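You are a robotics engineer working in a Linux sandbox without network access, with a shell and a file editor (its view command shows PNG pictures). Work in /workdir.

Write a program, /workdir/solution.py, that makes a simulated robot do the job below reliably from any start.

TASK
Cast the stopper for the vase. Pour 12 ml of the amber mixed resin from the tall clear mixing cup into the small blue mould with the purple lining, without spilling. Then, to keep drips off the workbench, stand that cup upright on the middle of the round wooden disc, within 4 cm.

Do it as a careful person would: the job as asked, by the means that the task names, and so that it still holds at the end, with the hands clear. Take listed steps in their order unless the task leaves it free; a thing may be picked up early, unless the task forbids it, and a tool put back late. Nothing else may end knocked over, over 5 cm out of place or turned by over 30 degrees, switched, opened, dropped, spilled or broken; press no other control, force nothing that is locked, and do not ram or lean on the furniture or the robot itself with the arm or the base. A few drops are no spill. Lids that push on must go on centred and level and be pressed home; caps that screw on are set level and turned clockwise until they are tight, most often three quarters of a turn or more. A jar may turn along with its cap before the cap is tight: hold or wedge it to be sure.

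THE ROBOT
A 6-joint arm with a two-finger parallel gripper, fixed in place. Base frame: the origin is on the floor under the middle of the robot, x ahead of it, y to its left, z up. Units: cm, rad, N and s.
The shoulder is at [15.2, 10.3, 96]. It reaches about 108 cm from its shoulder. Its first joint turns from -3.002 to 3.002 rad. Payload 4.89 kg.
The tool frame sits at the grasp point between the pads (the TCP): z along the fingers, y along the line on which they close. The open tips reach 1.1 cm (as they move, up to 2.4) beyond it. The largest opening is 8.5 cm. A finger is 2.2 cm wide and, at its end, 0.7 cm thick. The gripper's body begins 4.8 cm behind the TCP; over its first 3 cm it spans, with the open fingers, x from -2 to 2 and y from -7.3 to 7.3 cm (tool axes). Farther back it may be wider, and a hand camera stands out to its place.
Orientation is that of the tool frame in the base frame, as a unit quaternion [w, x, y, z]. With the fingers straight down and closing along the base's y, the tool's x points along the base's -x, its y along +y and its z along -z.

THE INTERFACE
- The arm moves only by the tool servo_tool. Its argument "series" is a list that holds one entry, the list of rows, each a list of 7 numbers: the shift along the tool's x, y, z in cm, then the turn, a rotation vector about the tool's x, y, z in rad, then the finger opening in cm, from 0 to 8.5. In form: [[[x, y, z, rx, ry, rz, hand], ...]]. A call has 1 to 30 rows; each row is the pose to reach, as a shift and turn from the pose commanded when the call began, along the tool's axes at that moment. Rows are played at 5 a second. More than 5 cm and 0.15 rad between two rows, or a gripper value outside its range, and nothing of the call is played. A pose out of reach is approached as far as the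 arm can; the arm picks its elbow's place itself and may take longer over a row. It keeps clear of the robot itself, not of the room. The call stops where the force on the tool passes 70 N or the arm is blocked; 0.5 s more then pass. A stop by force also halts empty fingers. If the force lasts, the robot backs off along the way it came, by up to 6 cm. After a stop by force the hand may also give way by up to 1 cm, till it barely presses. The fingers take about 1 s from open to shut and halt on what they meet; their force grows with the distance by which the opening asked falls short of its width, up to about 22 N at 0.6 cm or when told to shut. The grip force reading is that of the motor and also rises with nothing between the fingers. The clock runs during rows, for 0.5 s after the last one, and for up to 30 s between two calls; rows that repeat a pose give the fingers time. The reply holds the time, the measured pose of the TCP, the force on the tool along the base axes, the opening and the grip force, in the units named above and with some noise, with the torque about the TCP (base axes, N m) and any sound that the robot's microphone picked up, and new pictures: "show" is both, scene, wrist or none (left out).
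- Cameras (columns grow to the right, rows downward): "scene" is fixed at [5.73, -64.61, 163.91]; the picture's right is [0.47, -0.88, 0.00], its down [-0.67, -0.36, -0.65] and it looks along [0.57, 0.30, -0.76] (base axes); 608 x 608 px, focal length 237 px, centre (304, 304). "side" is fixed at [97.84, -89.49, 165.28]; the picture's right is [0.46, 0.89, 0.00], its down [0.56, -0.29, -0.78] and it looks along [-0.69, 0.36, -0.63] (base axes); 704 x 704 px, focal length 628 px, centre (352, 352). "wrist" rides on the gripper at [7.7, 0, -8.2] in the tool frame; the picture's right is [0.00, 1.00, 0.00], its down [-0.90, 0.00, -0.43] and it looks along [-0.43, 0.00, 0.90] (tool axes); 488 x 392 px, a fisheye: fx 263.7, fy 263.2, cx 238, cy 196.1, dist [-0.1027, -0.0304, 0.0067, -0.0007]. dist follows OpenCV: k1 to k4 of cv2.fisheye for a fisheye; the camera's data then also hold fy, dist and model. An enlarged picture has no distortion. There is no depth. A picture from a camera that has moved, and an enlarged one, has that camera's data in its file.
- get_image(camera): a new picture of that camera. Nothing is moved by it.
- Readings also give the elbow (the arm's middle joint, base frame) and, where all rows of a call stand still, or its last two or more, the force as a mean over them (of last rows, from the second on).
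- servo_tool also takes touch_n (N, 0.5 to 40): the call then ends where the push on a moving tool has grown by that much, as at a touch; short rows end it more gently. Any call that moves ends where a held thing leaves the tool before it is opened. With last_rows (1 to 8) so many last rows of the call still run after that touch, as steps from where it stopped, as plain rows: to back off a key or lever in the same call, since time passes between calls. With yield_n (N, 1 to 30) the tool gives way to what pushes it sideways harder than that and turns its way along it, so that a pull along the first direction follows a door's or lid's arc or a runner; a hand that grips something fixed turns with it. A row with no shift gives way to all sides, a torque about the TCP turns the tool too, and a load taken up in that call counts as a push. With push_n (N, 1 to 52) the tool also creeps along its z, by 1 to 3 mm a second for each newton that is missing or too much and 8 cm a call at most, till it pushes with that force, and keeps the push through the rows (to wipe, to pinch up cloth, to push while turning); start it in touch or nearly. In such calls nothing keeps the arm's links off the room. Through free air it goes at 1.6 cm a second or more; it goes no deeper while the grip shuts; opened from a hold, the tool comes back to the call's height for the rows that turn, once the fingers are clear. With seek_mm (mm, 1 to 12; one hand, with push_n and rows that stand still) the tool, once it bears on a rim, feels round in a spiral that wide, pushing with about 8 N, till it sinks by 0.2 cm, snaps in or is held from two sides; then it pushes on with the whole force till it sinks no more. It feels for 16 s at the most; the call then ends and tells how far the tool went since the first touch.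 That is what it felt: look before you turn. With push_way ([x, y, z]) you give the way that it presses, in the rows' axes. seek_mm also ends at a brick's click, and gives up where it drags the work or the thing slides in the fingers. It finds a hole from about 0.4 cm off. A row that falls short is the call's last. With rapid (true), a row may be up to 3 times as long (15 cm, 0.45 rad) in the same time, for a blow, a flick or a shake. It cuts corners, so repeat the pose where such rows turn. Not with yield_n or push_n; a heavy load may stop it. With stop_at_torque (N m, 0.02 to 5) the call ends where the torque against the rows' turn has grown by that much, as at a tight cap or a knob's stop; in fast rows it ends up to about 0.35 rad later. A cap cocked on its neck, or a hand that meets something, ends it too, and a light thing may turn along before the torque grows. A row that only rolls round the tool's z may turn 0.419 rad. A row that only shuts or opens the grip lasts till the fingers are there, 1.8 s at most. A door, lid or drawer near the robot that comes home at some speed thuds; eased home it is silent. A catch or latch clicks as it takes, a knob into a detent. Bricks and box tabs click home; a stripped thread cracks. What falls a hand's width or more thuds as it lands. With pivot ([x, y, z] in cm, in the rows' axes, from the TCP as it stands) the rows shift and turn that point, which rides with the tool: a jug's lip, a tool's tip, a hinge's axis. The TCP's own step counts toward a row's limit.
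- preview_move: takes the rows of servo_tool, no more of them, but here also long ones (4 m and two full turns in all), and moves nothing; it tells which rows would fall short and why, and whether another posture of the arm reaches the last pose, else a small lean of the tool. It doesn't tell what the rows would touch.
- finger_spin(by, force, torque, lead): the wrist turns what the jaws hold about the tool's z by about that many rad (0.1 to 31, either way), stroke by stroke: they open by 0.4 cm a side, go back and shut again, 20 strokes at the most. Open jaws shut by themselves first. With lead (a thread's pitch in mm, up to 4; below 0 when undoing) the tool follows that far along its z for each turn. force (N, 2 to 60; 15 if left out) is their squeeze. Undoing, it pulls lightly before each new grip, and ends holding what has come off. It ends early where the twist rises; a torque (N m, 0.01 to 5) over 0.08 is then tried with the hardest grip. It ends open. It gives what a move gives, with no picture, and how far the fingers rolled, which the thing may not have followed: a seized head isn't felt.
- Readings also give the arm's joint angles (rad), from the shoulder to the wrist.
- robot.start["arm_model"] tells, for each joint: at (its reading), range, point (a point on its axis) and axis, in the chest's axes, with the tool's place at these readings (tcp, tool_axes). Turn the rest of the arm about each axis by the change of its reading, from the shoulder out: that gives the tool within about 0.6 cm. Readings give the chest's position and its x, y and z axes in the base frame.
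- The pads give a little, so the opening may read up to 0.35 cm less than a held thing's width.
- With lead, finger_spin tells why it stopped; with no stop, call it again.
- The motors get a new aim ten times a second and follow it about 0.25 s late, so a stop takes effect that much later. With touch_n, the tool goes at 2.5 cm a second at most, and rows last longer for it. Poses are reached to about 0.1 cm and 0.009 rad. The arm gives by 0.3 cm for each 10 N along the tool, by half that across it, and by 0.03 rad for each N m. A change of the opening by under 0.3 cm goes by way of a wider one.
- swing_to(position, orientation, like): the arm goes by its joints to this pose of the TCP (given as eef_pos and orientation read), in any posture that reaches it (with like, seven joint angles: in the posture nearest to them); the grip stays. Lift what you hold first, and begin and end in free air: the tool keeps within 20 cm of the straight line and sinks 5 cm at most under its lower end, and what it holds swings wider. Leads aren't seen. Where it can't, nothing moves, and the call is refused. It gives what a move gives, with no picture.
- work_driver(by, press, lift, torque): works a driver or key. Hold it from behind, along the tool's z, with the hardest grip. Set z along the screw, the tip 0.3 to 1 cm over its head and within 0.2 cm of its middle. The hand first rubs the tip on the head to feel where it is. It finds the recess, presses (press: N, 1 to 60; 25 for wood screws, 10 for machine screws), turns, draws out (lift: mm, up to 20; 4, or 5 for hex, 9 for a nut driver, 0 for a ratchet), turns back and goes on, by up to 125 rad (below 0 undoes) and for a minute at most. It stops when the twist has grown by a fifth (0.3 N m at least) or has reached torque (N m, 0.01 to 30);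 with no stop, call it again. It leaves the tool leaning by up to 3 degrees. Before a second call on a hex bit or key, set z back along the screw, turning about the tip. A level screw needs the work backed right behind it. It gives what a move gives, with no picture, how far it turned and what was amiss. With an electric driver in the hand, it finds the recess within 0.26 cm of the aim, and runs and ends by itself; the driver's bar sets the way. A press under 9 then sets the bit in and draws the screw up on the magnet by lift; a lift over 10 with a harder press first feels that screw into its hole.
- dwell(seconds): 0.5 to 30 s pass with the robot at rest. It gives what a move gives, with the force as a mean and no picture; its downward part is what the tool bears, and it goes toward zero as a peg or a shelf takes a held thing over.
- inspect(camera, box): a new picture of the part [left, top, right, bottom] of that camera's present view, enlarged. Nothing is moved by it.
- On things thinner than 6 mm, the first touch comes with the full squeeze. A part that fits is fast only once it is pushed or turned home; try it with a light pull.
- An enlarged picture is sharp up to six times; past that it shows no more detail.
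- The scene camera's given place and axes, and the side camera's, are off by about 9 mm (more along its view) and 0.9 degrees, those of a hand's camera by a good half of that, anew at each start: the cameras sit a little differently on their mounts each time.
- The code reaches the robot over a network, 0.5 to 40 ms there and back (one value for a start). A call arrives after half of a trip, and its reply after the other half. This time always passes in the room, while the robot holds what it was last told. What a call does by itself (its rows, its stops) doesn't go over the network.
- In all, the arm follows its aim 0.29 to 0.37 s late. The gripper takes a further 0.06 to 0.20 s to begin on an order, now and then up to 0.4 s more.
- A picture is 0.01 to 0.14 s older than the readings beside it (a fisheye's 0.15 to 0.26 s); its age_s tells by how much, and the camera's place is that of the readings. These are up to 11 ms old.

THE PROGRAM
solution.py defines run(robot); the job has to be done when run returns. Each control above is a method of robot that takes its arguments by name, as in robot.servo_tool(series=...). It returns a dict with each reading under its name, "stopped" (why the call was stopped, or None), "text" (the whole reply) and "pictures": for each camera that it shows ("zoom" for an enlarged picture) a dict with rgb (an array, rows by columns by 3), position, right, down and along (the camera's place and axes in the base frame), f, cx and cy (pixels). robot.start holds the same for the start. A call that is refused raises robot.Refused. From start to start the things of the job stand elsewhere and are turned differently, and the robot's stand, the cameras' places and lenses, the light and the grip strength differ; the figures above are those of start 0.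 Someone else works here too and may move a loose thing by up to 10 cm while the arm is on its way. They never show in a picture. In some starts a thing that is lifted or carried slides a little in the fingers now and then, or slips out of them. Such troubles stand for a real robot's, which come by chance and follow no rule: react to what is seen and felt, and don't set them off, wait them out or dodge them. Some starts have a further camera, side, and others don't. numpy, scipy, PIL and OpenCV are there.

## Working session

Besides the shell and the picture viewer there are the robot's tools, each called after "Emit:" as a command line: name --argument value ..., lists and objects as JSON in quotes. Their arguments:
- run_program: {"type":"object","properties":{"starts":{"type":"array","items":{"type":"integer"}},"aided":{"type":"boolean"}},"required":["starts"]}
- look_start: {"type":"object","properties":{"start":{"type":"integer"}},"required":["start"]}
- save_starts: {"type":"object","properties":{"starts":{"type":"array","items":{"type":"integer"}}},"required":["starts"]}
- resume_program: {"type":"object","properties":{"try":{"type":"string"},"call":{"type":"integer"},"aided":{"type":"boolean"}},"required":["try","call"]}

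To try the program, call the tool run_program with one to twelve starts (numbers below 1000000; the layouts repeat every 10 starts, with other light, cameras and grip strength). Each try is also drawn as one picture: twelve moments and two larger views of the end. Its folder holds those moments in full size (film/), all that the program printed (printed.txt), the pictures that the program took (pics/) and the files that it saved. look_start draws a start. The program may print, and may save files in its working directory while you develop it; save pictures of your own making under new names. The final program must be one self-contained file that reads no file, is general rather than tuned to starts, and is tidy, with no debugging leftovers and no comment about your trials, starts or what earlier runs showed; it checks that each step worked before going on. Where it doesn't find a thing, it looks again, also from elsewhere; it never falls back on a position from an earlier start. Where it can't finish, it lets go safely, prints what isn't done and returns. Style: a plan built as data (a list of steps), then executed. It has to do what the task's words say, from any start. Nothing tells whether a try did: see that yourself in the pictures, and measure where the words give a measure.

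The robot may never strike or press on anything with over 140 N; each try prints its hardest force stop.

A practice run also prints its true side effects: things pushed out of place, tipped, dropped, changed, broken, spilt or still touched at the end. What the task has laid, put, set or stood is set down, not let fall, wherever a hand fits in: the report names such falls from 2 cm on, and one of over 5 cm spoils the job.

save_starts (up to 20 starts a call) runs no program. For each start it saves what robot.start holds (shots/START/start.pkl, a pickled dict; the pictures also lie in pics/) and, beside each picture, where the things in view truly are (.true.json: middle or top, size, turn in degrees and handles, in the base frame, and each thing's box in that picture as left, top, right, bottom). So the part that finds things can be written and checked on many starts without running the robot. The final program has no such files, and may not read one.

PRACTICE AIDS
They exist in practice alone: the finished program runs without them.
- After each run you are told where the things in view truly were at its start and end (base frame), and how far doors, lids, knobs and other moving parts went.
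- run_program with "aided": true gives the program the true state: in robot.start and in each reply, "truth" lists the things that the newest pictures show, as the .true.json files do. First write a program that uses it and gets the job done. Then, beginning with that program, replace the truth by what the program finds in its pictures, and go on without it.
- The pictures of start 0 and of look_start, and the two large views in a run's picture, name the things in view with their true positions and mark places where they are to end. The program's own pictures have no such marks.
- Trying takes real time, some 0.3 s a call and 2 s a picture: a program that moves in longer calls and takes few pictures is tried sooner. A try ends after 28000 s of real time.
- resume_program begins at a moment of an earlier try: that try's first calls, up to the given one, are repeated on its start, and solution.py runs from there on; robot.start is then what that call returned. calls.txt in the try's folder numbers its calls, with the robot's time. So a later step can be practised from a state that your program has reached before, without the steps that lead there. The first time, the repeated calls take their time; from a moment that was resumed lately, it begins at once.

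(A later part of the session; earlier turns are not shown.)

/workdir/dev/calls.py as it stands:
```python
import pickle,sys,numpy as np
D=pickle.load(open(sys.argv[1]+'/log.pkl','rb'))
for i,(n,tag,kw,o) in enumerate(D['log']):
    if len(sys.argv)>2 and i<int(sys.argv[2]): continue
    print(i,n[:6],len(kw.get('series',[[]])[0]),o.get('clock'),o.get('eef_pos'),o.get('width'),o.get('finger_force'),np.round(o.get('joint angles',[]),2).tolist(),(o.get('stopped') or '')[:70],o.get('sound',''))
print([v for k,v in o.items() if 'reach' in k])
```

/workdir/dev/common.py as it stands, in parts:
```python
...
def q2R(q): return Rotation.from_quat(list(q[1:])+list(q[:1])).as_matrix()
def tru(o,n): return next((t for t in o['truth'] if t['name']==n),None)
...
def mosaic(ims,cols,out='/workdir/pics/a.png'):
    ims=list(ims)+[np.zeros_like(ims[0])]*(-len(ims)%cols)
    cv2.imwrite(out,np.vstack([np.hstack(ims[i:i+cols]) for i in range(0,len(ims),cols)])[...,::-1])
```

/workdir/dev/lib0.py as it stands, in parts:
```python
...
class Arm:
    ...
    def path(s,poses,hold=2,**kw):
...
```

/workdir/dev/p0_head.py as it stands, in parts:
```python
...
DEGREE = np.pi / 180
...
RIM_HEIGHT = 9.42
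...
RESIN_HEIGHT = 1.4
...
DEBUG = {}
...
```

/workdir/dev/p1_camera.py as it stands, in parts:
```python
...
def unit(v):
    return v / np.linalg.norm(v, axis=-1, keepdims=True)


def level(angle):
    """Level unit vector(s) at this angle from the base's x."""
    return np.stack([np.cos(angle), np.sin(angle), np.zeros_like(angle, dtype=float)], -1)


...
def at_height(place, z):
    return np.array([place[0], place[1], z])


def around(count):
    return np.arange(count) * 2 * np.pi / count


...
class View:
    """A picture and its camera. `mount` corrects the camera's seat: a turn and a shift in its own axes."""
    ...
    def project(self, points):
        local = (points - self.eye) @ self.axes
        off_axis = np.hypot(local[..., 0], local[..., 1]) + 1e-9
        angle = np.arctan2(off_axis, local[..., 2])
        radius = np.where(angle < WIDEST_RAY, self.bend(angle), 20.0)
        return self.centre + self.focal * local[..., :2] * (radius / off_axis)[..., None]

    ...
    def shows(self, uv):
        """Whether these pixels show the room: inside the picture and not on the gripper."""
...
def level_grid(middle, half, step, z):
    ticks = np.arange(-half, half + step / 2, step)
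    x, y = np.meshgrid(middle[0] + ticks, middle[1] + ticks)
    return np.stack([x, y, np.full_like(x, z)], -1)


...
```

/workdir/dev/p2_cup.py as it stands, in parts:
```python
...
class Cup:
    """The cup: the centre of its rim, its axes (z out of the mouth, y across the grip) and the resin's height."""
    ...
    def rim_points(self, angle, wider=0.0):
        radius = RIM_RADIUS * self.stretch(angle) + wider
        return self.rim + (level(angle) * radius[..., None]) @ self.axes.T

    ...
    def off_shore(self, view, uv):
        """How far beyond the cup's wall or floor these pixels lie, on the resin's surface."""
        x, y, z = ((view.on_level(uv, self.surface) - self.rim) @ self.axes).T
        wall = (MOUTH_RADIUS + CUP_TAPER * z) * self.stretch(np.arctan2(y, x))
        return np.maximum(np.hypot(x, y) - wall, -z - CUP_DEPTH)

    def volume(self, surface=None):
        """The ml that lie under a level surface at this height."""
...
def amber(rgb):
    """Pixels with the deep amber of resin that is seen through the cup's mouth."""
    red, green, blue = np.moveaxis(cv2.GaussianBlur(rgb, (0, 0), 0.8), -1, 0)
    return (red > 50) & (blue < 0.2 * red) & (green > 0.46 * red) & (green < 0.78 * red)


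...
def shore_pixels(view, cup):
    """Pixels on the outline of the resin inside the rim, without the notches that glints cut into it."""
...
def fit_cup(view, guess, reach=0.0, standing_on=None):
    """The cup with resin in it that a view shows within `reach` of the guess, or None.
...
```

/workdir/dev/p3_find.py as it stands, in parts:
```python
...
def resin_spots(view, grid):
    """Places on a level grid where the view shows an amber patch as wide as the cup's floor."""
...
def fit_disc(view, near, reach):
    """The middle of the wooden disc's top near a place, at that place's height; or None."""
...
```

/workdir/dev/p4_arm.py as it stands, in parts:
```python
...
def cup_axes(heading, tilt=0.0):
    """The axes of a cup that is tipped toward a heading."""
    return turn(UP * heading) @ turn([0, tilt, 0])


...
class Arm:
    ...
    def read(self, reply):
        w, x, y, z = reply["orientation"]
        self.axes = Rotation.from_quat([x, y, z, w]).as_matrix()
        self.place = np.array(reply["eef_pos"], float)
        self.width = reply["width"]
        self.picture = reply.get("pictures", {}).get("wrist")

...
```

View /workdir/runs/011_start24/film/11_227s.png

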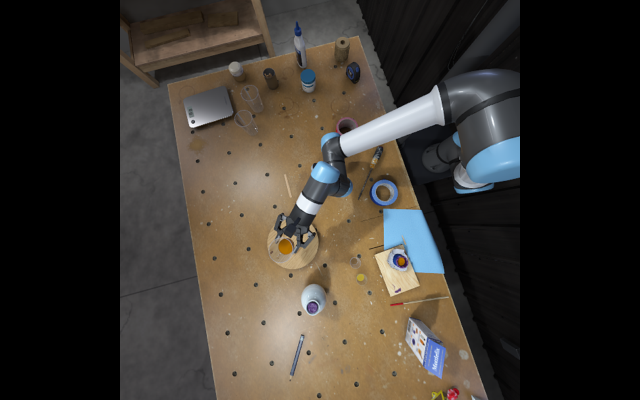

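```bash
cd /workdir && python3 -c "
import pickle,numpy as np
D=pickle.load(open('runs/011_start24/log.pkl','rb'))
s=D['log'][0][3]
print(s['arm_model'])
for t in s['truth']: print(t)
for i in (65,73,84,94,111,125): print(i,D['log'][i][3]['elbow'],D['log'][i][3]['contact_force'],D['log'][i][3]['text'][:600])
"
```

```text
{'at': [-2.03366, 0.87441, 0.0, 0.24993, 1.12434, 1.5708, -2.03366], 'range': [[-2.96706, 2.96706], [-1.65806, 1.95477], [0.0, 0.0], [0.03491, 2.86234], [-1.15192, 4.76475], [-2.96706, 2.96706], [-3.05433, 3.05433]], 'point': [[6.0, 0.0, 0.0], [18.35, -6.16, 0.0], [18.35, -6.16, 0.0], [-7.93, -29.48, 27.26], [-23.72, -61.12, 44.19], [-12.35, -66.79, 44.19], [-16.82, -75.74, 34.2]], 'axis': [[0.0, 0.0, 1.0], [0.8948, -0.4465, 0.0], [0.0, 0.0, 0.0], [0.8948, -0.4465, 0.0], [-0.8948, 0.4465, 0.0], [0.4465, 0.8948, -0.0001], [0.0, -0.0001, -1.0]], 'slides': [False, False, False, False, False, False, False], 'tcp': [-16.82, -75.74, 19.99], 'tool_axes': [[-1.0, 0.0001, 0.0], [0.0001, 1.0, -0.0001], [0.0, -0.0001, -1.0]]}
{'name': 'mixing cup', 'centre': [21.7, -59.2, 94.7], 'size': [7.4, 7.3, 9.5], 'yaw': -106.0, 'tilt': 0, 'foot_top_z': [90.0, 99.5]}
{'name': 'silicone mould', 'centre': [45.3, -39.8, 93.1], 'size': [4.8, 4.8, 3.8], 'yaw': 0.0, 'tilt': 0, 'foot_top_z': [91.2, 95.0]}
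{'name': 'round table top', 'centre': [26.9, -80.5, 90.9], 'size': [22.0, 22.0, 1.8], 'yaw': -54.0, 'tilt': 0, 'foot_top_z': [90.0, 91.8]}
{'name': 'bottle cap', 'centre': [0.6, -62.8, 101.5], 'size': [2.7, 2.7, 1.6], 'yaw': 40.0, 'tilt': 0, 'foot_top_z': [100.7, 102.3]}
{'name': 'mixing cup', 'centre': [-29.0, -87.0, 94.7], 'size': [7.4, 7.3, 9.5], 'yaw': 40.0, 'tilt': 0, 'foot_top_z': [90.0, 99.5]}
{'name': 'resin bottle', 'centre': [0.6, -62.8, 96.0], 'size': [4.2, 4.2, 12.0], 'yaw': 40.0, 'tilt': 0, 'foot_top_z': [90.0, 101.9]}
{'name': 'bottle cap', 'centre': [4.5, -57.4, 101.5], 'size': [2.7, 2.7, 1.6], 'yaw': 40.0, 'tilt': 0, 'foot_top_z': [100.7, 102.3]}
{'name': 'stirring stick', 'centre': [2.0, -77.0, 90.1], 'size': [11.4, 1.0, 0.2], 'yaw': 0.0, 'tilt': 0, 'foot_top_z': [90.0, 90.2]}
{'name': 'mixing cup', 'centre': [-40.0, -82.0, 94.7], 'size': [7.4, 7.3, 9.5], 'yaw': 70.0, 'tilt': 0, 'foot_top_z': [90.0, 99.5]}
{'name': 'hardener bottle', 'centre': [4.5, -57.4, 96.0], 'size': [4.2, 4.2, 12.0], 'yaw': 40.0, 'tilt': 0, 'foot_top_z': [90.0, 101.9]}
{'name': 'sheathing tape', 'centre': [-14.9, -44.8, 93.0], 'size': [9.6, 9.6, 6.1], 'yaw': 58.0, 'tilt': 0, 'foot_top_z': [90.0, 96.1]}
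{'name': 'putty scrap', 'centre': [10.0, -62.9, 90.1], 'size': [2.0, 0.7, 0.2], 'yaw': 0.0, 'tilt': 0, 'foot_top_z': [90.0, 90.2]}
{'name': 'pot lid', 'centre': [-44.0, -55.0, 95.9], 'size': [6.8, 6.8, 1.3], 'yaw': 0.0, 'tilt': 0, 'foot_top_z': [95.2, 96.5]}
{'name': 'stick tin', 'centre': [-50.0, -72.0, 93.4], 'size': [5.4, 5.4, 6.8], 'yaw': 0.0, 'tilt': 0, 'foot_top_z': [90.0, 96.8]}
{'name': 'bead pot', 'centre': [-44.0, -55.0, 93.1], 'size': [6.6, 6.6, 6.2], 'yaw': 0.0, 'tilt': 0, 'foot_top_z': [90.0, 96.2]}
65 [5.0, -24.63, 130.63] [-0.6, 0.9, 0.0] clock: 117.9
eef_pos: [26.48, -80.05, 99.61]
orientation: [0.154, 0.858, -0.354, 0.339]
contact_force: [-0.6, 0.9, 0.0]
mean force: [-0.04, -0.1, -0.7]
moment: [0.0, 0.01, 0.01]
width: 6.66
finger_force: 5.3
joint angles: [-1.635, 0.614, 0.0, 1.464, 2.66, 1.042, 2.449]
elbow: [5.0, -24.63, 130.63]
joints allow a turn about the tool's z of: [0.524, -5.411]
chest position: [0.0, 0.0, 96.01]
chest axes: [[1.0, 0.0, 0.0], [0.0, 1.0, 0.0], [0.0, 0.0, 1.0]]
73 [4.44, -24.55, 130.42] [-0.4, -0.1, -0.7] clock: 132.1
eef_pos: [26.28, -79.8, 99.29]
orientation: [0.166, 0.838, -0.352, 0.383]
contact_force: [-0.4, -0.1, -0.7]
mean force: [-0.07, -0.03, 0.17]
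moment: [-0.02, 0.0, -0.01]
width: 6.41
finger_force: 8.6
joint angles: [-1.658, 0.625, 0.0, 1.524, 2.803, 0.963, 2.491]
elbow: [4.44, -24.55, 130.42]
joints allow a turn about the tool's z of: [0.524, -5.411]
chest position: [0.0, 0.0, 96.01]
chest axes: [[1.0, 0.0, 0.0], [0.0, 1.0, 0.0], [0.0, 0.0, 1.0]]
84 [3.61, -24.34, 131.09] [0.0, 0.1, 0.2] clock: 151.6
eef_pos: [25.36, -79.61, 102.09]
orientation: [0.197, 0.819, -0.333, 0.423]
contact_force: [0.0, 0.1, 0.2]
moment: [-0.03, 0.01, 0.01]
width: 6.22
finger_force: 14.6
joint angles: [-1.689, 0.606, 0.0, 1.566, 2.93, 0.89, 2.506]
elbow: [3.61, -24.34, 131.09]
joints allow a turn about the tool's z of: [0.524, -5.411]
the forearm leant on something, up to 78 N
chest position: [0.0, 0.0, 96.01]
chest axes: [[1.0, 0.0, 0.0], [0.0, 1.0, 0.0], [0.0, 0.0, 1.0]]
hardest press of base, trunk or arm so far: 61 N
stops so far: 1
stopped in row 11: the arm was blocked (forearm on something outs
94 [3.7, -24.34, 130.54] [-1.0, 0.8, -0.8] clock: 168.8
eef_pos: [25.31, -79.72, 102.22]
orientation: [0.199, 0.817, -0.329, 0.429]
contact_force: [-1.0, 0.8, -0.8]
moment: [-0.02, -0.02, 0.0]
width: 6.22
finger_force: 14.2
joint angles: [-1.693, 0.609, 0.0, 1.564, 2.943, 0.878, 2.506]
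elbow: [3.7, -24.34, 130.54]
joints allow a turn about the tool's z of: [0.524, -5.411]
the forearm leant on something, up to 76 N
chest position: [0.0, 0.0, 96.01]
chest axes: [[1.0, 0.0, 0.0], [0.0, 1.0, 0.0], [0.0, 0.0, 1.0]]
hardest press of base, trunk or arm so far: 61 N
stops so far: 2
stopped in row 10: the arm was blocked (forearm on something o
111 [3.76, -24.52, 130.78] [-0.5, 0.8, -0.5] clock: 197.8
eef_pos: [25.28, -79.81, 103.64]
orientation: [0.206, 0.799, -0.33, 0.459]
contact_force: [-0.5, 0.8, -0.5]
moment: [0.02, 0.0, 0.01]
width: 6.14
finger_force: 12.1
joint angles: [-1.705, 0.614, 0.0, 1.569, 3.019, 0.827, 2.562]
elbow: [3.76, -24.52, 130.78]
joints allow a turn about the tool's z of: [0.349, -5.585]
the forearm leant on something, up to 74 N
chest position: [0.0, 0.0, 96.01]
chest axes: [[1.0, 0.0, 0.0], [0.0, 1.0, 0.0], [0.0, 0.0, 1.0]]
hardest press of base, trunk or arm so far: 62 N
stops so far: 4
stopped in row 9: the arm was blocked (forearm on something outs
125 [3.12, -24.81, 130.56] [-0.6, 1.5, -0.7] clock: 221.5
eef_pos: [25.91, -79.51, 105.75]
orientation: [0.219, 0.774, -0.32, 0.501]
contact_force: [-0.6, 1.5, -0.7]
moment: [0.01, -0.03, 0.03]
width: 6.09
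finger_force: 6.7
joint angles: [-1.712, 0.625, 0.0, 1.58, 3.156, 0.764, 2.648]
elbow: [3.12, -24.81, 130.56]
joints allow a turn about the tool's z of: [0.349, -5.585]
the forearm leant on something, up to 68 N
chest position: [0.0, 0.0, 96.01]
chest axes: [[1.0, 0.0, 0.0], [0.0, 1.0, 0.0], [0.0, 0.0, 1.0]]
hardest press of base, trunk or arm so far: 73 N
stops so far: 6
stopped in row 7: the arm was blocked (forearm on something outs
```

```bash
cd /workdir && cat > dev/fk.py <<'E'
import numpy as np
from scipy.spatial.transform import Rotation as R
def fk(start,q):
    m=start['arm_model']; P=np.array(m['point']+[m['tcp']],float); A=np.array(m['axis'],float)
    for i in range(7):
        if not A[i].any(): continue
        T=R.from_rotvec(A[i]/np.linalg.norm(A[i])*(q[i]-m['at'][i])).as_matrix()
        P[i+1:]=(P[i+1:]-P[i])@T.T+P[i]; A[i+1:]=A[i+1:]@T.T
    return P+np.array(start['chest position']),A
E
python3 -c "
import pickle,numpy as np,sys
sys.path.insert(0,'dev'); from fk import *
np.set_printoptions(precision=1,suppress=True,linewidth=170)
D=pickle.load(open('runs/011_start24/log.pkl','rb'))
s=D['log'][0][3]
for i in (17,65,73,84,94,104,111,118,125,129):
    o=D['log'][i][3]; P,A=fk(s,o['joint angles']); print(i,P[3],P[4],P[5],P[6],P[7],o['eef_pos'])
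"
python3 - <<'E'
import json,glob,numpy as np,pickle
for k in range(10):
    T={}
    for f in glob.glob(f'/workdir/shots/{k}/pics/*.true.json')+glob.glob(f'/workdir/shots/{k}/*.true.json'):
        j=json.load(open(f)); j=j if isinstance(j,list) else j.get('things',j)
        for t in j: T[(t['name'],tuple(t.get('centre',t.get('top',[0]))))]=t
    L=[t for t in T.values() if 'foot_top_z' in t and t['foot_top_z'][1]>97.5 and t['foot_top_z'][0]>89 or t['name'] in('silicone mould','round table top')]
    print(k,'; '.join(f"{t['name']} {t['centre'][0]:.0f},{t['centre'][1]:.0f} ^{t['foot_top_z'][1]}" for t in sorted(L,key=lambda t:t['name']) if t['name']!='bottle cap'))
E
```

```text
17 [  4.  -10.3 137.2] [ -3.7 -39.3 112. ] [  8.5 -42.5 112. ] [ 12.4 -55.  106.6] [ 21.6 -59.2  96.6] [21.57, -59.24, 96.61]
65 [  5.1 -24.5 130.7] [  2.9 -58.7 111.7] [ 15.6 -59.5 111.7] [ 19.8 -72.9 110. ] [ 26.5 -80.1  99.7] [26.48, -80.05, 99.61]
73 [  4.5 -24.8 130.5] [  1.7 -57.5 109. ] [ 14.3 -58.6 109. ] [ 18.9 -72.  108.6] [ 26.3 -79.8  99.4] [26.28, -79.8, 99.29]
84 [  3.8 -24.1 130.9] [  0.  -56.2 108.8] [ 12.6 -57.7 108.8] [ 17.4 -71.  110. ] [ 25.4 -79.6 102. ] [25.36, -79.61, 102.09]
94 [  3.7 -24.2 130.9] [ -0.2 -56.3 108.7] [ 12.4 -57.8 108.7] [ 17.2 -71.  110.1] [ 25.3 -79.7 102.3] [25.31, -79.72, 102.22]
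104 [  3.7 -24.2 130.9] [ -0.3 -56.3 108.7] [ 12.3 -57.8 108.7] [ 17.2 -70.9 110.6] [ 25.5 -79.8 103.2] [25.42, -79.86, 103.15]
111 [  3.4 -24.4 130.7] [ -0.9 -56.2 108.2] [ 11.7 -57.8 108.2] [ 16.8 -70.8 110.7] [ 25.3 -79.8 103.7] [25.28, -79.81, 103.64]
118 [  3.2 -24.5 130.6] [ -1.3 -56.  107.8] [ 11.3 -57.8 107.8] [ 16.3 -70.8 110.3] [ 24.7 -79.8 103.2] [24.73, -79.81, 103.18]
125 [  3.2 -24.7 130.5] [ -1.3 -56.  107.2] [ 11.3 -57.8 107.2] [ 16.9 -70.1 111.4] [ 25.9 -79.5 105.7] [25.91, -79.51, 105.75]
129 [  3.3 -24.6 130.5] [ -1.1 -56.  107.4] [ 11.4 -57.7 107.4] [ 16.9 -70.1 111.5] [ 25.8 -79.6 105.8] [25.78, -79.63, 105.77]
0 mixing cup 25,-57 ^99.5; round table top 31,-83 ^91.8; silicone mould 50,-40 ^95.0
1 hardener bottle 4,-57 ^101.9; mixing cup 28,-53 ^99.5; resin bottle 1,-63 ^101.9; round table top 25,-80 ^91.8; silicone mould 45,-40 ^95.0
2 mixing cup 73,29 ^99.5; round table top 99,12 ^91.8; silicone mould 45,45 ^95.0
3 hardener bottle 4,-57 ^101.9; mixing cup 26,-59 ^99.5; resin bottle 1,-63 ^101.9; round table top 26,-88 ^91.8; silicone mould 45,-40 ^95.0
4 mixing cup 22,-59 ^99.5; round table top 27,-80 ^91.8; silicone mould 45,-40 ^95.0
5 mixing cup 64,28 ^99.5; round table top 95,11 ^91.8; silicone mould 45,45 ^95.0
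6 mixing cup 34,-54 ^99.5; resin box 78,-42 ^102.7; round table top 30,-82 ^91.8; silicone mould 50,-40 ^95.0
7 mixing cup 30,-53 ^99.5; resin box 73,-42 ^102.7; round table top 27,-83 ^91.8; silicone mould 45,-40 ^95.0
8 mixing cup 71,26 ^99.5; round table top 100,15 ^91.8; silicone mould 45,45 ^95.0
9 hardener bottle -0,-57 ^101.9; mixing cup 24,-56 ^99.5; resin bottle -4,-63 ^101.9; round table top 20,-89 ^91.8; silicone mould 40,-40 ^95.0
```

```bash
cd /workdir && cat > dev/t_low.py <<'E'
exec(open('/workdir/dev/common.py').read())
ims=[]
for r,idx in (('011_start24',(62,64,65)),('011_start22',(79,81,82))):
    D=pickle.load(open(f'runs/{r}/log.pkl','rb'))
    disc=np.array(tru(D['log'][0][3],'round table top')['centre'])
    for i in idx:
        o=D['log'][i][3]
        if 'pictures' not in o or not o['pictures']: print(i,D['log'][i][0]); continue
        v=View(o['pictures']['wrist'],D['mount']); DEBUG['dq']=[]
        f=fit_disc(v,at_height(disc,91.8),12); print(r,i,f,disc,DEBUG['dq'])
        im=v.picture['rgb'].copy()
        uv=v.project(at_height(disc,91.8)+level(around(60))*11)
        for p,s in zip(uv,v.shows(uv)): cv2.circle(im,tuple(np.rint(p).astype(int)),1,(0,255,0) if s else (255,0,0),-1)
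        ims.append(im)
mosaic(ims,3)
E
python3 dev/t_low.py
```

```text
011_start24 62 [ 26.77 -80.51  91.8 ] [ 26.9 -80.5  90.9] [(np.float64(10.9), 81, 120)]
011_start24 64 [ 26.84 -80.57  91.8 ] [ 26.9 -80.5  90.9] [(np.float64(12.2), 30, 91), (np.float64(10.9), 43, 46)]
011_start24 65 None [ 26.9 -80.5  90.9] [(np.float64(10.0), 26, 49)]
011_start22 79 [98.72 11.97 91.8 ] [98.7 12.  90.9] [(np.float64(10.9), 100, 120)]
011_start22 81 None [98.7 12.  90.9] [(np.float64(12.3), 36, 95), (np.float64(10.9), 41, 51)]
011_start22 82 None [98.7 12.  90.9] [(np.float64(10.8), 23, 51), (np.float64(11.0), 43, 120)]
```

View /workdir/pics/a.png

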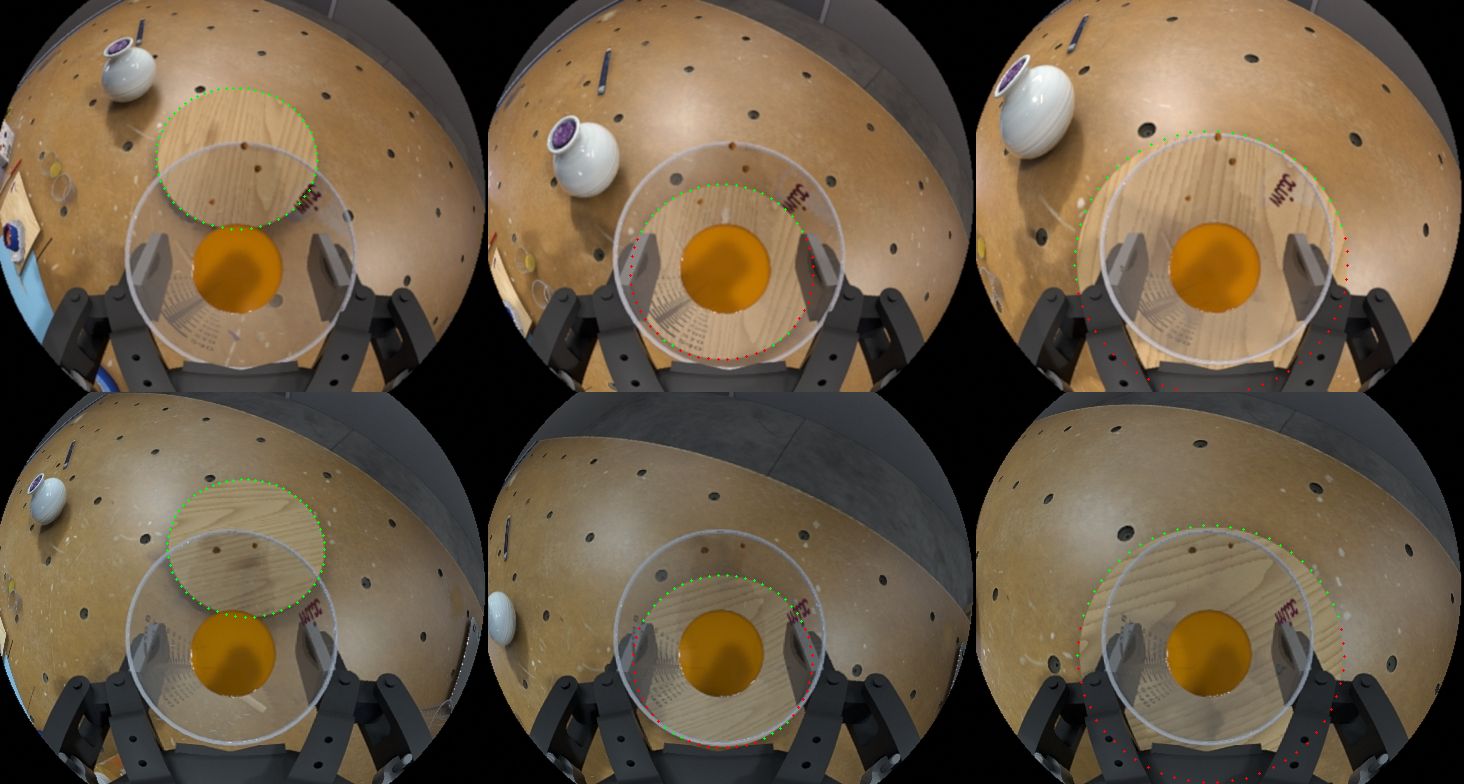

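```bash
cd /workdir && cat > dev/t_creep.py <<'E'
exec(open('/workdir/dev/common.py').read())
for r in sys.argv[1:]:
    D=pickle.load(open(f'runs/{r}/log.pkl','rb')); print(r)
    for tag,i,c in D['cups']:
        if tag.strip() not in('dry','run','gauge'): continue
        if tag=='gauge': i-=1
        o=D['log'][i][3]; A=q2R(o['orientation']); v=View(o['pictures']['wrist'],D['mount']); cup=Cup(**c)
        if tag=='gauge': cup=fit_cup(v,cup)
        loc=(cup.rim-v.eye)@v.axes; arm=np.arctan2(-A[2,2],A[2,0])/DEGREE-45
        uv=v.project(cup.rim_points(np.array([0,np.pi])))
        area=(amber(v.rgb)).sum()
        print(tag,i,'arm %.2f off %.2f V %.2f Vc %.2f head %.3f  rim v %.2f %.2f dist %.2f'%(arm,cup.tilt/DEGREE-arm,cup.volume(),cup.volume()+1.7*(cup.tilt/DEGREE-arm+1.3),cup.head,uv[0,1],uv[1,1],np.linalg.norm(loc)),o['moment'],o.get('mean force'))
E
python3 dev/t_creep.py 011_start24 011_start22; python3 -c "
import pickle
D=pickle.load(open('/workdir/runs/010_start20/log.pkl','rb')); print(type(D), D.keys() if isinstance(D,dict) else len(D))"; cat dev/t_seq.py
```

```text
011_start24
gauge 27 arm 48.17 off 1.72 V 39.81 Vc 44.95 head -2.357  rim v 146.22 368.85 dist 7.86 [0.0, -0.05, -0.01] [-0.1, 0.12, -0.69]
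  dry 30 arm 70.03 off -2.14 V 36.49 Vc 35.05 head -0.269  rim v 143.76 369.33 dist 7.79 [-0.02, -0.01, -0.01] [-0.2, -0.03, -0.55]
  dry 31 arm 70.96 off -1.30 V 35.33 Vc 35.32 head -0.108  rim v 143.81 369.48 dist 7.77 [-0.04, -0.05, 0.03] [0.11, -0.06, -0.13]
  dry 32 arm 70.85 off -1.52 V 35.60 Vc 35.23 head -0.136  rim v 143.60 369.27 dist 7.78 [-0.03, 0.0, 0.02] [0.14, 0.09, -0.75]
  dry 33 arm 70.85 off -1.14 V 35.98 Vc 36.25 head -0.085  rim v 143.67 369.22 dist 7.78 [0.0, -0.01, 0.03] [0.36, -0.08, -0.53]
  dry 34 arm 71.58 off -0.45 V 33.35 Vc 34.80 head -0.002  rim v 143.79 368.54 dist 7.81 [-0.02, -0.04, 0.03] [-0.03, 0.02, -0.59]
  dry 35 arm 71.58 off -0.44 V 34.24 Vc 35.71 head 0.021  rim v 143.28 369.05 dist 7.76 [-0.04, -0.01, 0.0] [0.25, 0.15, -0.41]
  dry 36 arm 72.02 off -0.73 V 34.84 Vc 35.81 head 0.051  rim v 142.85 369.26 dist 7.74 [0.0, 0.0, 0.0] [-0.17, 0.11, -0.68]
  dry 37 arm 72.02 off -1.78 V 36.29 Vc 35.48 head -0.022  rim v 143.34 369.44 dist 7.76 [0.0, -0.01, 0.04] [-0.02, 0.2, -0.38]
  dry 38 arm 72.48 off -0.96 V 34.75 Vc 35.32 head 0.072  rim v 143.31 369.21 dist 7.76 [-0.01, -0.02, 0.01] [-0.37, 0.19, -0.43]
  dry 39 arm 72.48 off -1.14 V 35.26 Vc 35.53 head 0.066  rim v 142.89 369.60 dist 7.73 [-0.01, 0.0, -0.01] [-0.29, -0.05, -0.74]
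  dry 40 arm 73.11 off -1.21 V 33.96 Vc 34.11 head 0.090  rim v 143.43 369.93 dist 7.74 [-0.01, 0.0, 0.02] [0.17, -0.27, -0.35]
  run 41 arm 73.11 off -0.20 V 31.56 Vc 33.43 head 0.133  rim v 143.60 369.41 dist 7.76 [0.0, -0.02, -0.01] [0.09, -0.08, -0.55]
  run 42 arm 73.57 off -1.46 V 33.78 Vc 33.50 head 0.107  rim v 143.35 369.58 dist 7.75 [0.02, -0.01, -0.03] [0.0, 0.02, -0.42]
  run 43 arm 73.57 off -1.60 V 33.05 Vc 32.53 head 0.075  rim v 143.38 369.67 dist 7.75 [-0.01, -0.03, 0.02] [0.1, -0.05, -0.32]
  run 44 arm 74.04 off -1.50 V 32.36 Vc 32.02 head 0.115  rim v 143.48 369.55 dist 7.76 [-0.02, -0.01, -0.05] [-0.18, 0.04, 0.01]
  run 45 arm 74.04 off -0.56 V 29.63 Vc 30.89 head 0.141  rim v 143.49 369.55 dist 7.75 [0.02, 0.01, -0.01] [0.04, 0.37, -0.77]
  run 46 arm 74.63 off -1.33 V 30.20 Vc 30.14 head 0.138  rim v 143.30 369.49 dist 7.75 [0.01, -0.04, -0.01] [0.12, -0.03, -0.42]
  run 47 arm 74.63 off -1.67 V 29.97 Vc 29.33 head 0.098  rim v 143.42 369.42 dist 7.77 [-0.01, -0.04, -0.01] [0.22, -0.24, -0.66]
  run 48 arm 75.10 off -1.08 V 27.16 Vc 27.54 head 0.133  rim v 143.39 369.59 dist 7.75 [0.02, -0.01, 0.01] [0.02, -0.02, -0.03]
  run 49 arm 75.10 off -0.60 V 25.69 Vc 26.87 head 0.141  rim v 143.45 369.46 dist 7.76 [-0.02, -0.01, 0.02] [0.18, 0.07, -0.74]
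  run 50 arm 75.45 off -0.19 V 25.89 Vc 27.79 head 0.221  rim v 143.41 369.33 dist 7.76 [0.02, -0.01, 0.02] [-0.02, 0.01, -0.32]
  run 51 arm 75.56 off -1.53 V 25.80 Vc 25.42 head 0.099  rim v 143.32 369.76 dist 7.75 [0.02, -0.02, 0.0] [0.07, -0.02, -0.72]
  run 52 arm 76.19 off -0.73 V 23.01 Vc 23.97 head 0.165  rim v 143.61 369.48 dist 7.76 [0.01, -0.01, -0.04] [0.18, -0.1, -0.74]
  run 53 arm 76.19 off -1.48 V 24.05 Vc 23.75 head 0.119  rim v 143.21 369.46 dist 7.75 [-0.02, 0.01, 0.04] [-0.13, -0.17, -0.29]
  run 54 arm 76.65 off -1.86 V 23.32 Vc 22.38 head 0.108  rim v 143.55 369.48 dist 7.77 [-0.02, -0.04, -0.01] [0.01, 0.06, -0.31]
  run 55 arm 76.65 off -1.13 V 21.19 Vc 21.48 head 0.121  rim v 143.42 369.49 dist 7.76 [-0.01, 0.01, 0.01] [-0.14, -0.03, -0.2]
gauge 57 arm 51.14 off -0.57 V 26.45 Vc 27.68 head -2.734  rim v 143.70 368.99 dist 7.79 [0.04, -0.03, -0.03] [0.02, 0.01, -0.25]
011_start22
gauge 22 arm 48.90 off 0.41 V 40.42 Vc 43.33 head -2.412  rim v 150.77 358.86 dist 8.55 [0.01, 0.01, -0.02] [0.09, 0.01, -0.69]
  dry 26 arm 69.01 off -1.39 V 35.87 Vc 35.72 head -0.315  rim v 139.49 350.63 dist 8.46 [0.01, 0.0, -0.02] [-0.06, -0.1, -0.35]
gauge 28 arm 51.39 off -1.17 V 40.55 Vc 40.78 head -2.292  rim v 139.34 351.26 dist 8.42 [0.03, -0.02, 0.0] [0.03, -0.13, -0.44]
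  dry 31 arm 70.92 off -1.98 V 37.20 Vc 36.03 head -0.138  rim v 139.49 350.63 dist 8.48 [-0.03, 0.01, -0.01] [-0.05, -0.1, -0.34]
  dry 32 arm 70.92 off -1.45 V 36.59 Vc 36.33 head -0.096  rim v 139.42 350.38 dist 8.48 [0.01, 0.0, -0.01] [0.21, 0.13, -0.5]
  dry 33 arm 71.58 off -1.03 V 36.34 Vc 36.80 head 0.011  rim v 139.46 350.34 dist 8.47 [0.03, 0.0, -0.01] [0.13, -0.45, -0.33]
  dry 34 arm 71.60 off -1.46 V 36.16 Vc 35.90 head -0.035  rim v 139.67 350.16 dist 8.50 [0.04, -0.03, 0.01] [0.06, 0.18, -0.46]
  dry 35 arm 71.60 off -1.42 V 36.04 Vc 35.83 head -0.035  rim v 139.75 350.53 dist 8.48 [0.04, -0.01, -0.02] [0.04, -0.11, -0.58]
  dry 36 arm 72.32 off -2.32 V 37.89 Vc 36.16 head -0.008  rim v 139.46 349.79 dist 8.52 [0.01, 0.02, -0.01] [-0.31, -0.23, -0.21]
  dry 37 arm 72.32 off -2.16 V 37.43 Vc 35.97 head -0.003  rim v 139.26 350.07 dist 8.49 [-0.01, 0.03, 0.01] [0.18, 0.09, -0.6]
  dry 38 arm 72.68 off -1.71 V 37.00 Vc 36.31 head 0.070  rim v 139.04 350.11 dist 8.47 [0.0, 0.01, -0.02] [0.26, -0.11, -0.55]
  run 39 arm 73.01 off -1.72 V 36.99 Vc 36.28 head 0.102  rim v 139.30 350.37 dist 8.47 [0.05, 0.0, -0.03] [0.19, -0.17, -0.5]
  run 40 arm 73.01 off -1.39 V 35.32 Vc 35.17 head 0.095  rim v 138.95 349.56 dist 8.49 [-0.02, -0.01, 0.01] [0.08, -0.22, -0.71]
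  run 41 arm 73.28 off -1.23 V 35.13 Vc 35.24 head 0.133  rim v 139.27 349.99 dist 8.48 [0.0, -0.02, -0.01] [0.14, 0.31, -0.61]
  run 42 arm 73.28 off -2.01 V 35.21 Vc 34.01 head 0.057  rim v 139.36 350.16 dist 8.49 [0.0, 0.03, 0.02] [-0.43, 0.13, -0.83]
  run 43 arm 74.01 off -1.71 V 34.58 Vc 33.88 head 0.145  rim v 139.67 350.45 dist 8.49 [0.0, -0.01, -0.02] [0.01, 0.05, -0.48]
  run 44 arm 74.01 off -1.13 V 33.00 Vc 33.29 head 0.165  rim v 139.49 350.72 dist 8.46 [0.03, -0.01, 0.05] [-0.17, 0.13, -0.65]
  run 45 arm 74.59 off -1.24 V 32.09 Vc 32.19 head 0.189  rim v 139.58 350.13 dist 8.49 [0.0, 0.01, 0.02] [-0.12, -0.22, -0.29]
  run 46 arm 74.52 off -1.32 V 31.54 Vc 31.51 head 0.161  rim v 139.43 350.54 dist 8.46 [-0.04, -0.03, 0.01] [-0.06, -0.13, -0.79]
  run 47 arm 74.85 off -1.20 V 30.27 Vc 30.44 head 0.174  rim v 139.47 350.38 dist 8.47 [0.0, -0.05, 0.0] [0.08, -0.51, -0.36]
  run 48 arm 74.85 off -0.84 V 28.03 Vc 28.82 head 0.154  rim v 139.46 350.36 dist 8.47 [0.02, 0.02, -0.01] [-0.18, 0.16, -0.46]
  run 49 arm 75.31 off -0.96 V 27.83 Vc 28.41 head 0.181  rim v 139.32 350.21 dist 8.47 [0.0, 0.03, 0.01] [0.14, 0.25, -0.46]
  run 50 arm 75.61 off -1.04 V 26.89 Vc 27.33 head 0.179  rim v 139.45 349.56 dist 8.51 [0.01, 0.0, 0.0] [0.16, -0.12, -0.48]
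  run 51 arm 75.88 off -0.72 V 24.50 Vc 25.48 head 0.175  rim v 139.25 349.66 dist 8.49 [0.02, 0.04, 0.02] [-0.34, 0.2, -0.58]
gauge 53 arm 50.52 off -1.05 V 29.62 Vc 30.05 head -2.756  rim v 139.37 351.11 dist 8.43 [0.01, 0.03, 0.0] [0.06, 0.07, -0.22]
  dry 56 arm 72.91 off -2.52 V 26.67 Vc 24.60 head -0.263  rim v 139.41 350.00 dist 8.51 [-0.01, -0.01, -0.02] [-0.12, -0.23, -0.1]
  dry 57 arm 73.42 off -1.78 V 26.07 Vc 25.26 head -0.143  rim v 139.29 349.71 dist 8.51 [0.02, 0.0, 0.03] [-0.1, 0.14, -0.32]
  dry 58 arm 73.42 off -1.52 V 25.05 Vc 24.68 head -0.145  rim v 139.30 350.01 dist 8.49 [-0.05, 0.02, -0.01] [-0.21, -0.15, -0.47]
  dry 59 arm 74.09 off -1.88 V 26.47 Vc 25.48 head -0.072  rim v 139.31 350.25 dist 8.48 [0.01, -0.03, -0.05] [0.04, -0.09, -0.44]
  dry 60 arm 73.98 off -1.11 V 24.37 Vc 24.69 head -0.061  rim v 139.33 350.16 dist 8.48 [0.01, 0.0, 0.01] [0.07, 0.13, -0.28]
  dry 61 arm 73.98 off -1.27 V 24.93 Vc 24.98 head -0.062  rim v 139.55 350.67 dist 8.47 [-0.01, -0.01, 0.01] [0.26, -0.16, -0.23]
  dry 62 arm 74.36 off -1.16 V 24.82 Vc 25.06 head -0.013  rim v 139.31 350.75 dist 8.45 [0.01, 0.02, -0.01] [-0.13, 0.23, -0.4]
  dry 63 arm 74.75 off -1.24 V 25.15 Vc 25.25 head 0.028  rim v 139.38 350.57 dist 8.46 [0.02, 0.01, -0.04] [0.14, 0.14, -0.3]
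  run 64 arm 75.08 off -0.59 V 24.17 Vc 25.38 head 0.101  rim v 139.71 350.14 dist 8.48 [-0.01, 0.02, 0.04] [0.32, 0.01, -0.4]
  run 65 arm 75.08 off -0.69 V 23.52 Vc 24.55 head 0.072  rim v 139.49 350.00 dist 8.48 [0.01, 0.03, 0.0] [-0.01, 0.05, -0.26]
  run 66 arm 75.85 off -1.90 V 25.65 Vc 24.63 head 0.086  rim v 139.28 349.77 dist 8.50 [0.0, 0.01, 0.01] [0.06, 0.04, -0.72]
  run 67 arm 75.85 off -0.66 V 23.59 Vc 24.68 head 0.154  rim v 139.29 348.65 dist 8.54 [0.0, 0.01, 0.0] [-0.28, -0.25, -0.74]
  run 68 arm 75.85 off -1.28 V 25.05 Vc 25.08 head 0.132  rim v 138.97 349.12 dist 8.51 [0.04, 0.0, 0.0] [-0.05, 0.04, -0.41]
  run 69 arm 76.54 off -1.33 V 23.91 Vc 23.86 head 0.165  rim v 138.91 350.47 dist 8.44 [0.0, -0.01, 0.01] [-0.33, -0.16, -0.55]
  run 70 arm 76.54 off -1.13 V 23.56 Vc 23.85 head 0.175  rim v 138.98 350.49 dist 8.44 [0.03, 0.0, 0.01] [-0.07, 0.01, -0.54]
  run 71 arm 76.89 off -0.98 V 22.21 Vc 22.75 head 0.187  rim v 138.96 349.18 dist 8.50 [-0.03, -0.02, -0.04] [-0.15, 0.04, -0.12]
gauge 73 arm 50.81 off -1.10 V 26.85 Vc 27.20 head -2.828  rim v 139.32 351.08 dist 8.43 [0.02, 0.05, 0.01] [0.02, 0.02, -0.47]
<class 'dict'> dict_keys(['log', 'cups', 'mount', 'bench', 'mould'])
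exec(open('/workdir/dev/common.py').read())
D=pickle.load(open(sys.argv[1]+'/log.pkl','rb'))
prev=None
for tag,i,c in D['cups']:
    if tag[0] not in 'tb' and tag!='pour': continue
    o=D['log'][i-1][3]
    v=View(D['log'][i][3]['pictures']['zoom'],D['mount']); w=View(o['pictures']['wrist'],D['mount'])
    g=Cup(c['rim'],c['axes'],c['surface'],0.03) if prev is None else replace(prev[1],rim=v.eye+v.axes@((prev[1].rim-prev[0].eye)@prev[0].axes),axes=v.axes@prev[0].axes.T@prev[1].axes).holding(prev[1].volume())
    t0=time.time(); a=fit_cup(w,g,1.8); qa=DEBUG['q']; t1=time.time(); b=fit_cup(v,a); t2=time.time()
    prev=v,b
    pitch=np.arctan2(-v.axes[2,2],-v.axes[2,1])/DEGREE-70.5
    print('%5s %5.1f arm %.2f | tilt %.2f V %.1f |'%(tag,o['clock'],pitch,a.tilt/DEGREE,a.volume()),'tilt %.2f V %.2f head %.3f sq %.3f'%(b.tilt/DEGREE,b.volume(),b.surface-b.lip[2],b.squeeze),(b.rim-v.eye)@v.axes,np.array(qa[:2]+DEBUG['q']))
```

```bash
cd /workdir && cat > dev/t_steady.py <<'E'
exec(open('/workdir/dev/common.py').read())
def resin_in(view, cup, loss='soft_l1', fs=0.05):
    shore = shore_pixels(view, cup)
    fit = least_squares(lambda z: replace(cup, surface=z[0]).off_shore(view, shore), [cup.surface], loss=loss, f_scale=fs)
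    return cup.volume(fit.x[0])
for r in sys.argv[1:]:
    D=pickle.load(open(f'runs/{r}/log.pkl','rb')); print(r); seat=None; rows=[]
    for tag,i,c in D['cups']:
        if tag=='gauge':
            if rows:
                rows=np.array(rows); print(rows.T.round(1)); 
                if len(rows)>4: print('rough',np.diff(rows,2,axis=0).std(0)/np.sqrt(6))
            print('gauge',Cup(**c).volume()); seat=None; rows=[]; continue
        if tag.strip() not in('dry','run'): continue
        o=D['log'][i][3]; v=View(o['pictures']['wrist'],D['mount']); cup=Cup(**c)
        if seat is None: seat=replace(cup,rim=(cup.rim-v.eye)@v.axes,axes=v.axes.T@cup.axes)
        a=replace(seat,rim=v.eye+v.axes@seat.rim,axes=v.axes@seat.axes,surface=cup.surface)
        b=replace(a,rim=v.eye+unit(cup.rim-v.eye)*np.linalg.norm(seat.rim))
        e=replace(a,rim=a.rim+v.eye+unit(cup.lip-v.eye)*np.linalg.norm(a.lip-v.eye)-a.lip)
        rows.append([cup.volume(),resin_in(v,a),resin_in(v,b),resin_in(v,e),resin_in(v,a,'linear'),resin_in(v,a,'cauchy',0.03),resin_in(v,a,'soft_l1',0.1)])
E
python3 dev/t_steady.py 011_start24 011_start22
```

```text
011_start24
gauge 39.934575856408486
[[36.5 35.3 35.6 36.  33.3 34.2 34.8 36.3 34.7 35.3 34.  31.6 33.8 33.  32.4 29.6 30.2 30.  27.2 25.7 25.9 25.8 23.  24.1 23.3 21.2]
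 [36.3 37.8 36.2 37.3 35.6 36.9 36.7 37.4 36.6 37.3 36.4 35.1 34.7 34.5 34.3 33.3 31.  31.  30.  29.6 28.8 27.9 26.5 25.1 24.6 24. ]
 [36.3 38.3 36.7 38.1 37.5 38.8 38.6 37.8 37.8 38.4 37.  36.9 35.4 35.  34.9 34.8 31.7 31.5 30.9 30.9 30.8 28.3 27.4 25.7 24.8 24.6]
 [36.3 37.8 36.3 37.4 35.5 37.3 37.6 37.8 36.9 38.  36.6 35.1 35.1 34.9 34.6 33.6 31.4 31.4 30.3 29.9 29.1 28.2 26.6 25.5 24.7 24.2]
 [36.3 37.8 36.1 37.3 35.4 36.7 36.6 37.2 36.2 37.3 36.4 35.  34.6 34.5 34.1 33.4 30.7 30.9 30.  29.5 28.7 27.9 26.3 25.  24.6 23.9]
 [36.4 37.6 36.2 37.3 35.6 36.9 36.8 37.5 36.9 37.1 36.4 35.  34.9 34.6 34.5 33.2 31.2 31.2 30.1 29.2 28.8 27.6 26.5 25.3 24.2 23.2]
 [36.3 37.8 36.2 37.3 35.5 36.8 36.7 37.4 36.5 37.4 36.4 35.1 34.7 34.5 34.3 33.3 30.9 31.  30.  29.6 28.7 27.9 26.4 25.1 24.6 24. ]]
rough [0.93 0.63 0.7  0.65 0.69 0.57 0.65]
gauge 26.366214060280495
011_start22
gauge 40.517909801067525
[[35.9]
 [35.5]
 [35.5]
 [35.5]
 [35.5]
 [35.6]
 [35.5]]
gauge 40.539095271950735
[[37.2 36.6 36.3 36.2 36.  37.9 37.4 37.  37.  35.3 35.1 35.2 34.6 33.  32.1 31.5 30.3 28.  27.8 26.9 24.5]
 [35.6 36.7 36.4 35.4 36.  35.9 36.1 36.9 37.1 34.2 35.5 34.8 33.1 34.1 32.3 31.3 30.3 29.7 28.5 27.6 26.1]
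 [35.6 37.3 37.3 36.  36.4 36.2 36.5 37.8 37.5 35.8 36.7 35.  33.3 34.8 33.1 32.  31.1 30.6 29.4 27.5 27. ]
 [35.6 36.8 36.4 35.3 35.8 36.  36.4 37.4 37.2 34.8 35.7 34.9 32.9 34.1 32.2 31.3 30.3 29.7 28.6 27.6 26.3]
 [35.5 36.6 36.2 35.3 35.9 35.8 36.  36.8 36.8 34.  35.2 34.5 32.9 33.8 31.9 31.1 30.  29.5 28.1 26.5 25.9]
 [35.7 36.9 37.1 35.7 36.2 36.  36.3 37.  37.5 36.1 35.6 34.9 33.2 34.3 32.7 31.4 30.8 29.9 28.7 28.9 26.2]
 [35.5 36.7 36.3 35.4 36.  35.9 36.1 36.9 37.  34.2 35.4 34.7 33.  34.  32.2 31.2 30.2 29.6 28.3 27.1 26. ]]
rough [0.47 0.68 0.65 0.66 0.67 0.58 0.67]
gauge 29.74576655315647
[[26.7 26.1 25.1 26.5 24.4 24.9 24.8 25.2 24.2 23.5 25.7 23.6 25.  23.9 23.6 22.2]
 [27.8 27.8 27.8 28.2 28.2 28.3 27.5 27.  28.  27.2 26.6 26.9 25.8 25.4 25.1 24.7]
 [27.8 28.4 28.6 28.7 29.2 28.7 28.1 27.7 29.2 28.2 27.  27.9 27.4 26.  25.  24.8]
 [27.8 27.8 27.9 28.3 28.3 28.3 27.6 27.1 27.8 27.2 26.7 27.  26.3 25.7 24.9 24.9]
 [27.9 27.8 27.8 28.1 28.1 28.4 27.4 26.7 28.1 27.2 26.3 26.5 25.6 25.  24.2 24.3]
 [27.7 27.7 27.6 28.4 28.3 27.7 27.6 27.3 28.  27.4 26.9 27.7 26.  25.9 26.4 25.1]
 [27.9 27.8 27.8 28.2 28.1 28.4 27.4 26.9 28.  27.2 26.5 26.8 25.8 25.2 24.6 24.6]]
rough [0.94 0.36 0.49 0.28 0.42 0.47 0.38]
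gauge 27.020201281753053
```

```bash
cd /workdir && python3 dev/calls.py runs/011_start22 130; cat > dev/t_tmp.py <<'E'
exec(open('/workdir/dev/common.py').read())
D=pickle.load(open('runs/011_start22/log.pkl','rb'))
ims=[]
for i in (-2,-1):
    o=D['log'][i][3]; v=View(o['pictures']['wrist'],D['mount']); near=np.array(o['eef_pos']); A=q2R(o['orientation']); h=np.arctan2(A[0,1],-A[1,1])
    ims.append(v.picture['rgb'])
    for reach in (3,6):
      sp=resin_spots(v, level_grid(near, reach + 4, 0.25, 91.8 + RESIN_HEIGHT))
      print(i,near,sp)
      for spot in sp[:2]:
        guess = Cup(at_height(spot, 91.8 + RIM_HEIGHT), cup_axes(h), spot[2])
        c=fit_cup(v, guess, 1.5, standing_on=91.8); print(c and (c.rim,c.volume()),DEBUG['q'])
    print(tru(o,'mixing cup'))
mosaic(ims,2)
for k in range(20):
    s=pickle.load(open(f'shots/{k}/start.pkl','rb')); print(k,s['joint angles'],s['chest position'],list(s['pictures']))
E
python3 dev/t_tmp.py
```

```text
130 servo_ 13 242.8 [97.5, 11.38, 110.79] 6.4 10.9 [-0.14, 0.73, 0.0, 1.08, 2.61, 1.11, 2.7]  
131 servo_ 12 246.1 [97.5, 11.37, 99.06] 6.4 11.1 [-0.14, 0.83, 0.0, 1.21, 2.84, 1.12, 2.7]  
132 servo_ 10 249.0 [97.57, 11.36, 110.73] 6.4 10.7 [-0.14, 0.73, 0.0, 1.06, 2.59, 1.12, 2.69]  
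133 previe 2 None None None None []  
134 servo_ 3 250.3 [97.48, 11.44, 110.81] 6.4 11.7 [-0.14, 0.73, 0.0, 1.07, 2.6, 1.11, 2.7]  
135 servo_ 12 253.6 [97.47, 11.39, 99.06] 6.4 10.8 [-0.14, 0.83, 0.0, 1.21, 2.84, 1.12, 2.69]  
136 servo_ 17 256.4 [97.48, 11.38, 97.45] 6.4 10.5 [-0.14, 0.85, 0.0, 1.22, 2.87, 1.12, 2.7] stopped in row 11: the force on the tool changed by as much as was ask 
137 servo_ 3 258.1 [97.47, 11.38, 97.45] 8.52 0.1 [-0.14, 0.85, 0.0, 1.22, 2.87, 1.11, 2.69]  
138 servo_ 11 260.9 [97.43, 11.4, 105.55] 8.52 0.1 [-0.14, 0.77, 0.0, 1.15, 2.71, 1.11, 2.69]  
139 servo_ 5 262.6 [97.48, 11.41, 108.83] 8.52 0.1 [-0.14, 0.74, 0.0, 1.1, 2.65, 1.11, 2.69]  
[]
-2 [ 97.43  11.4  105.55] []
-2 [ 97.43  11.4  105.55] []
{'name': 'mixing cup', 'centre': [98.7, 12.0, 96.5], 'size': [7.4, 7.3, 9.5], 'yaw': -80.0, 'tilt': 0, 'foot_top_z': [91.8, 101.3]}Traceback (most recent call last):
  File "/workdir/dev/t_tmp.py", line 5, in <module>
    o=D['log'][i][3]; v=View(o['pictures']['wrist'],D['mount']); near=np.array(o['eef_pos']); A=q2R(o['orientation']); h=np.arctan2(A[0,1],-A[1,1])
                             ~~~~~~~~~~~~~^^^^^^^^^
KeyError: 'wrist'
```

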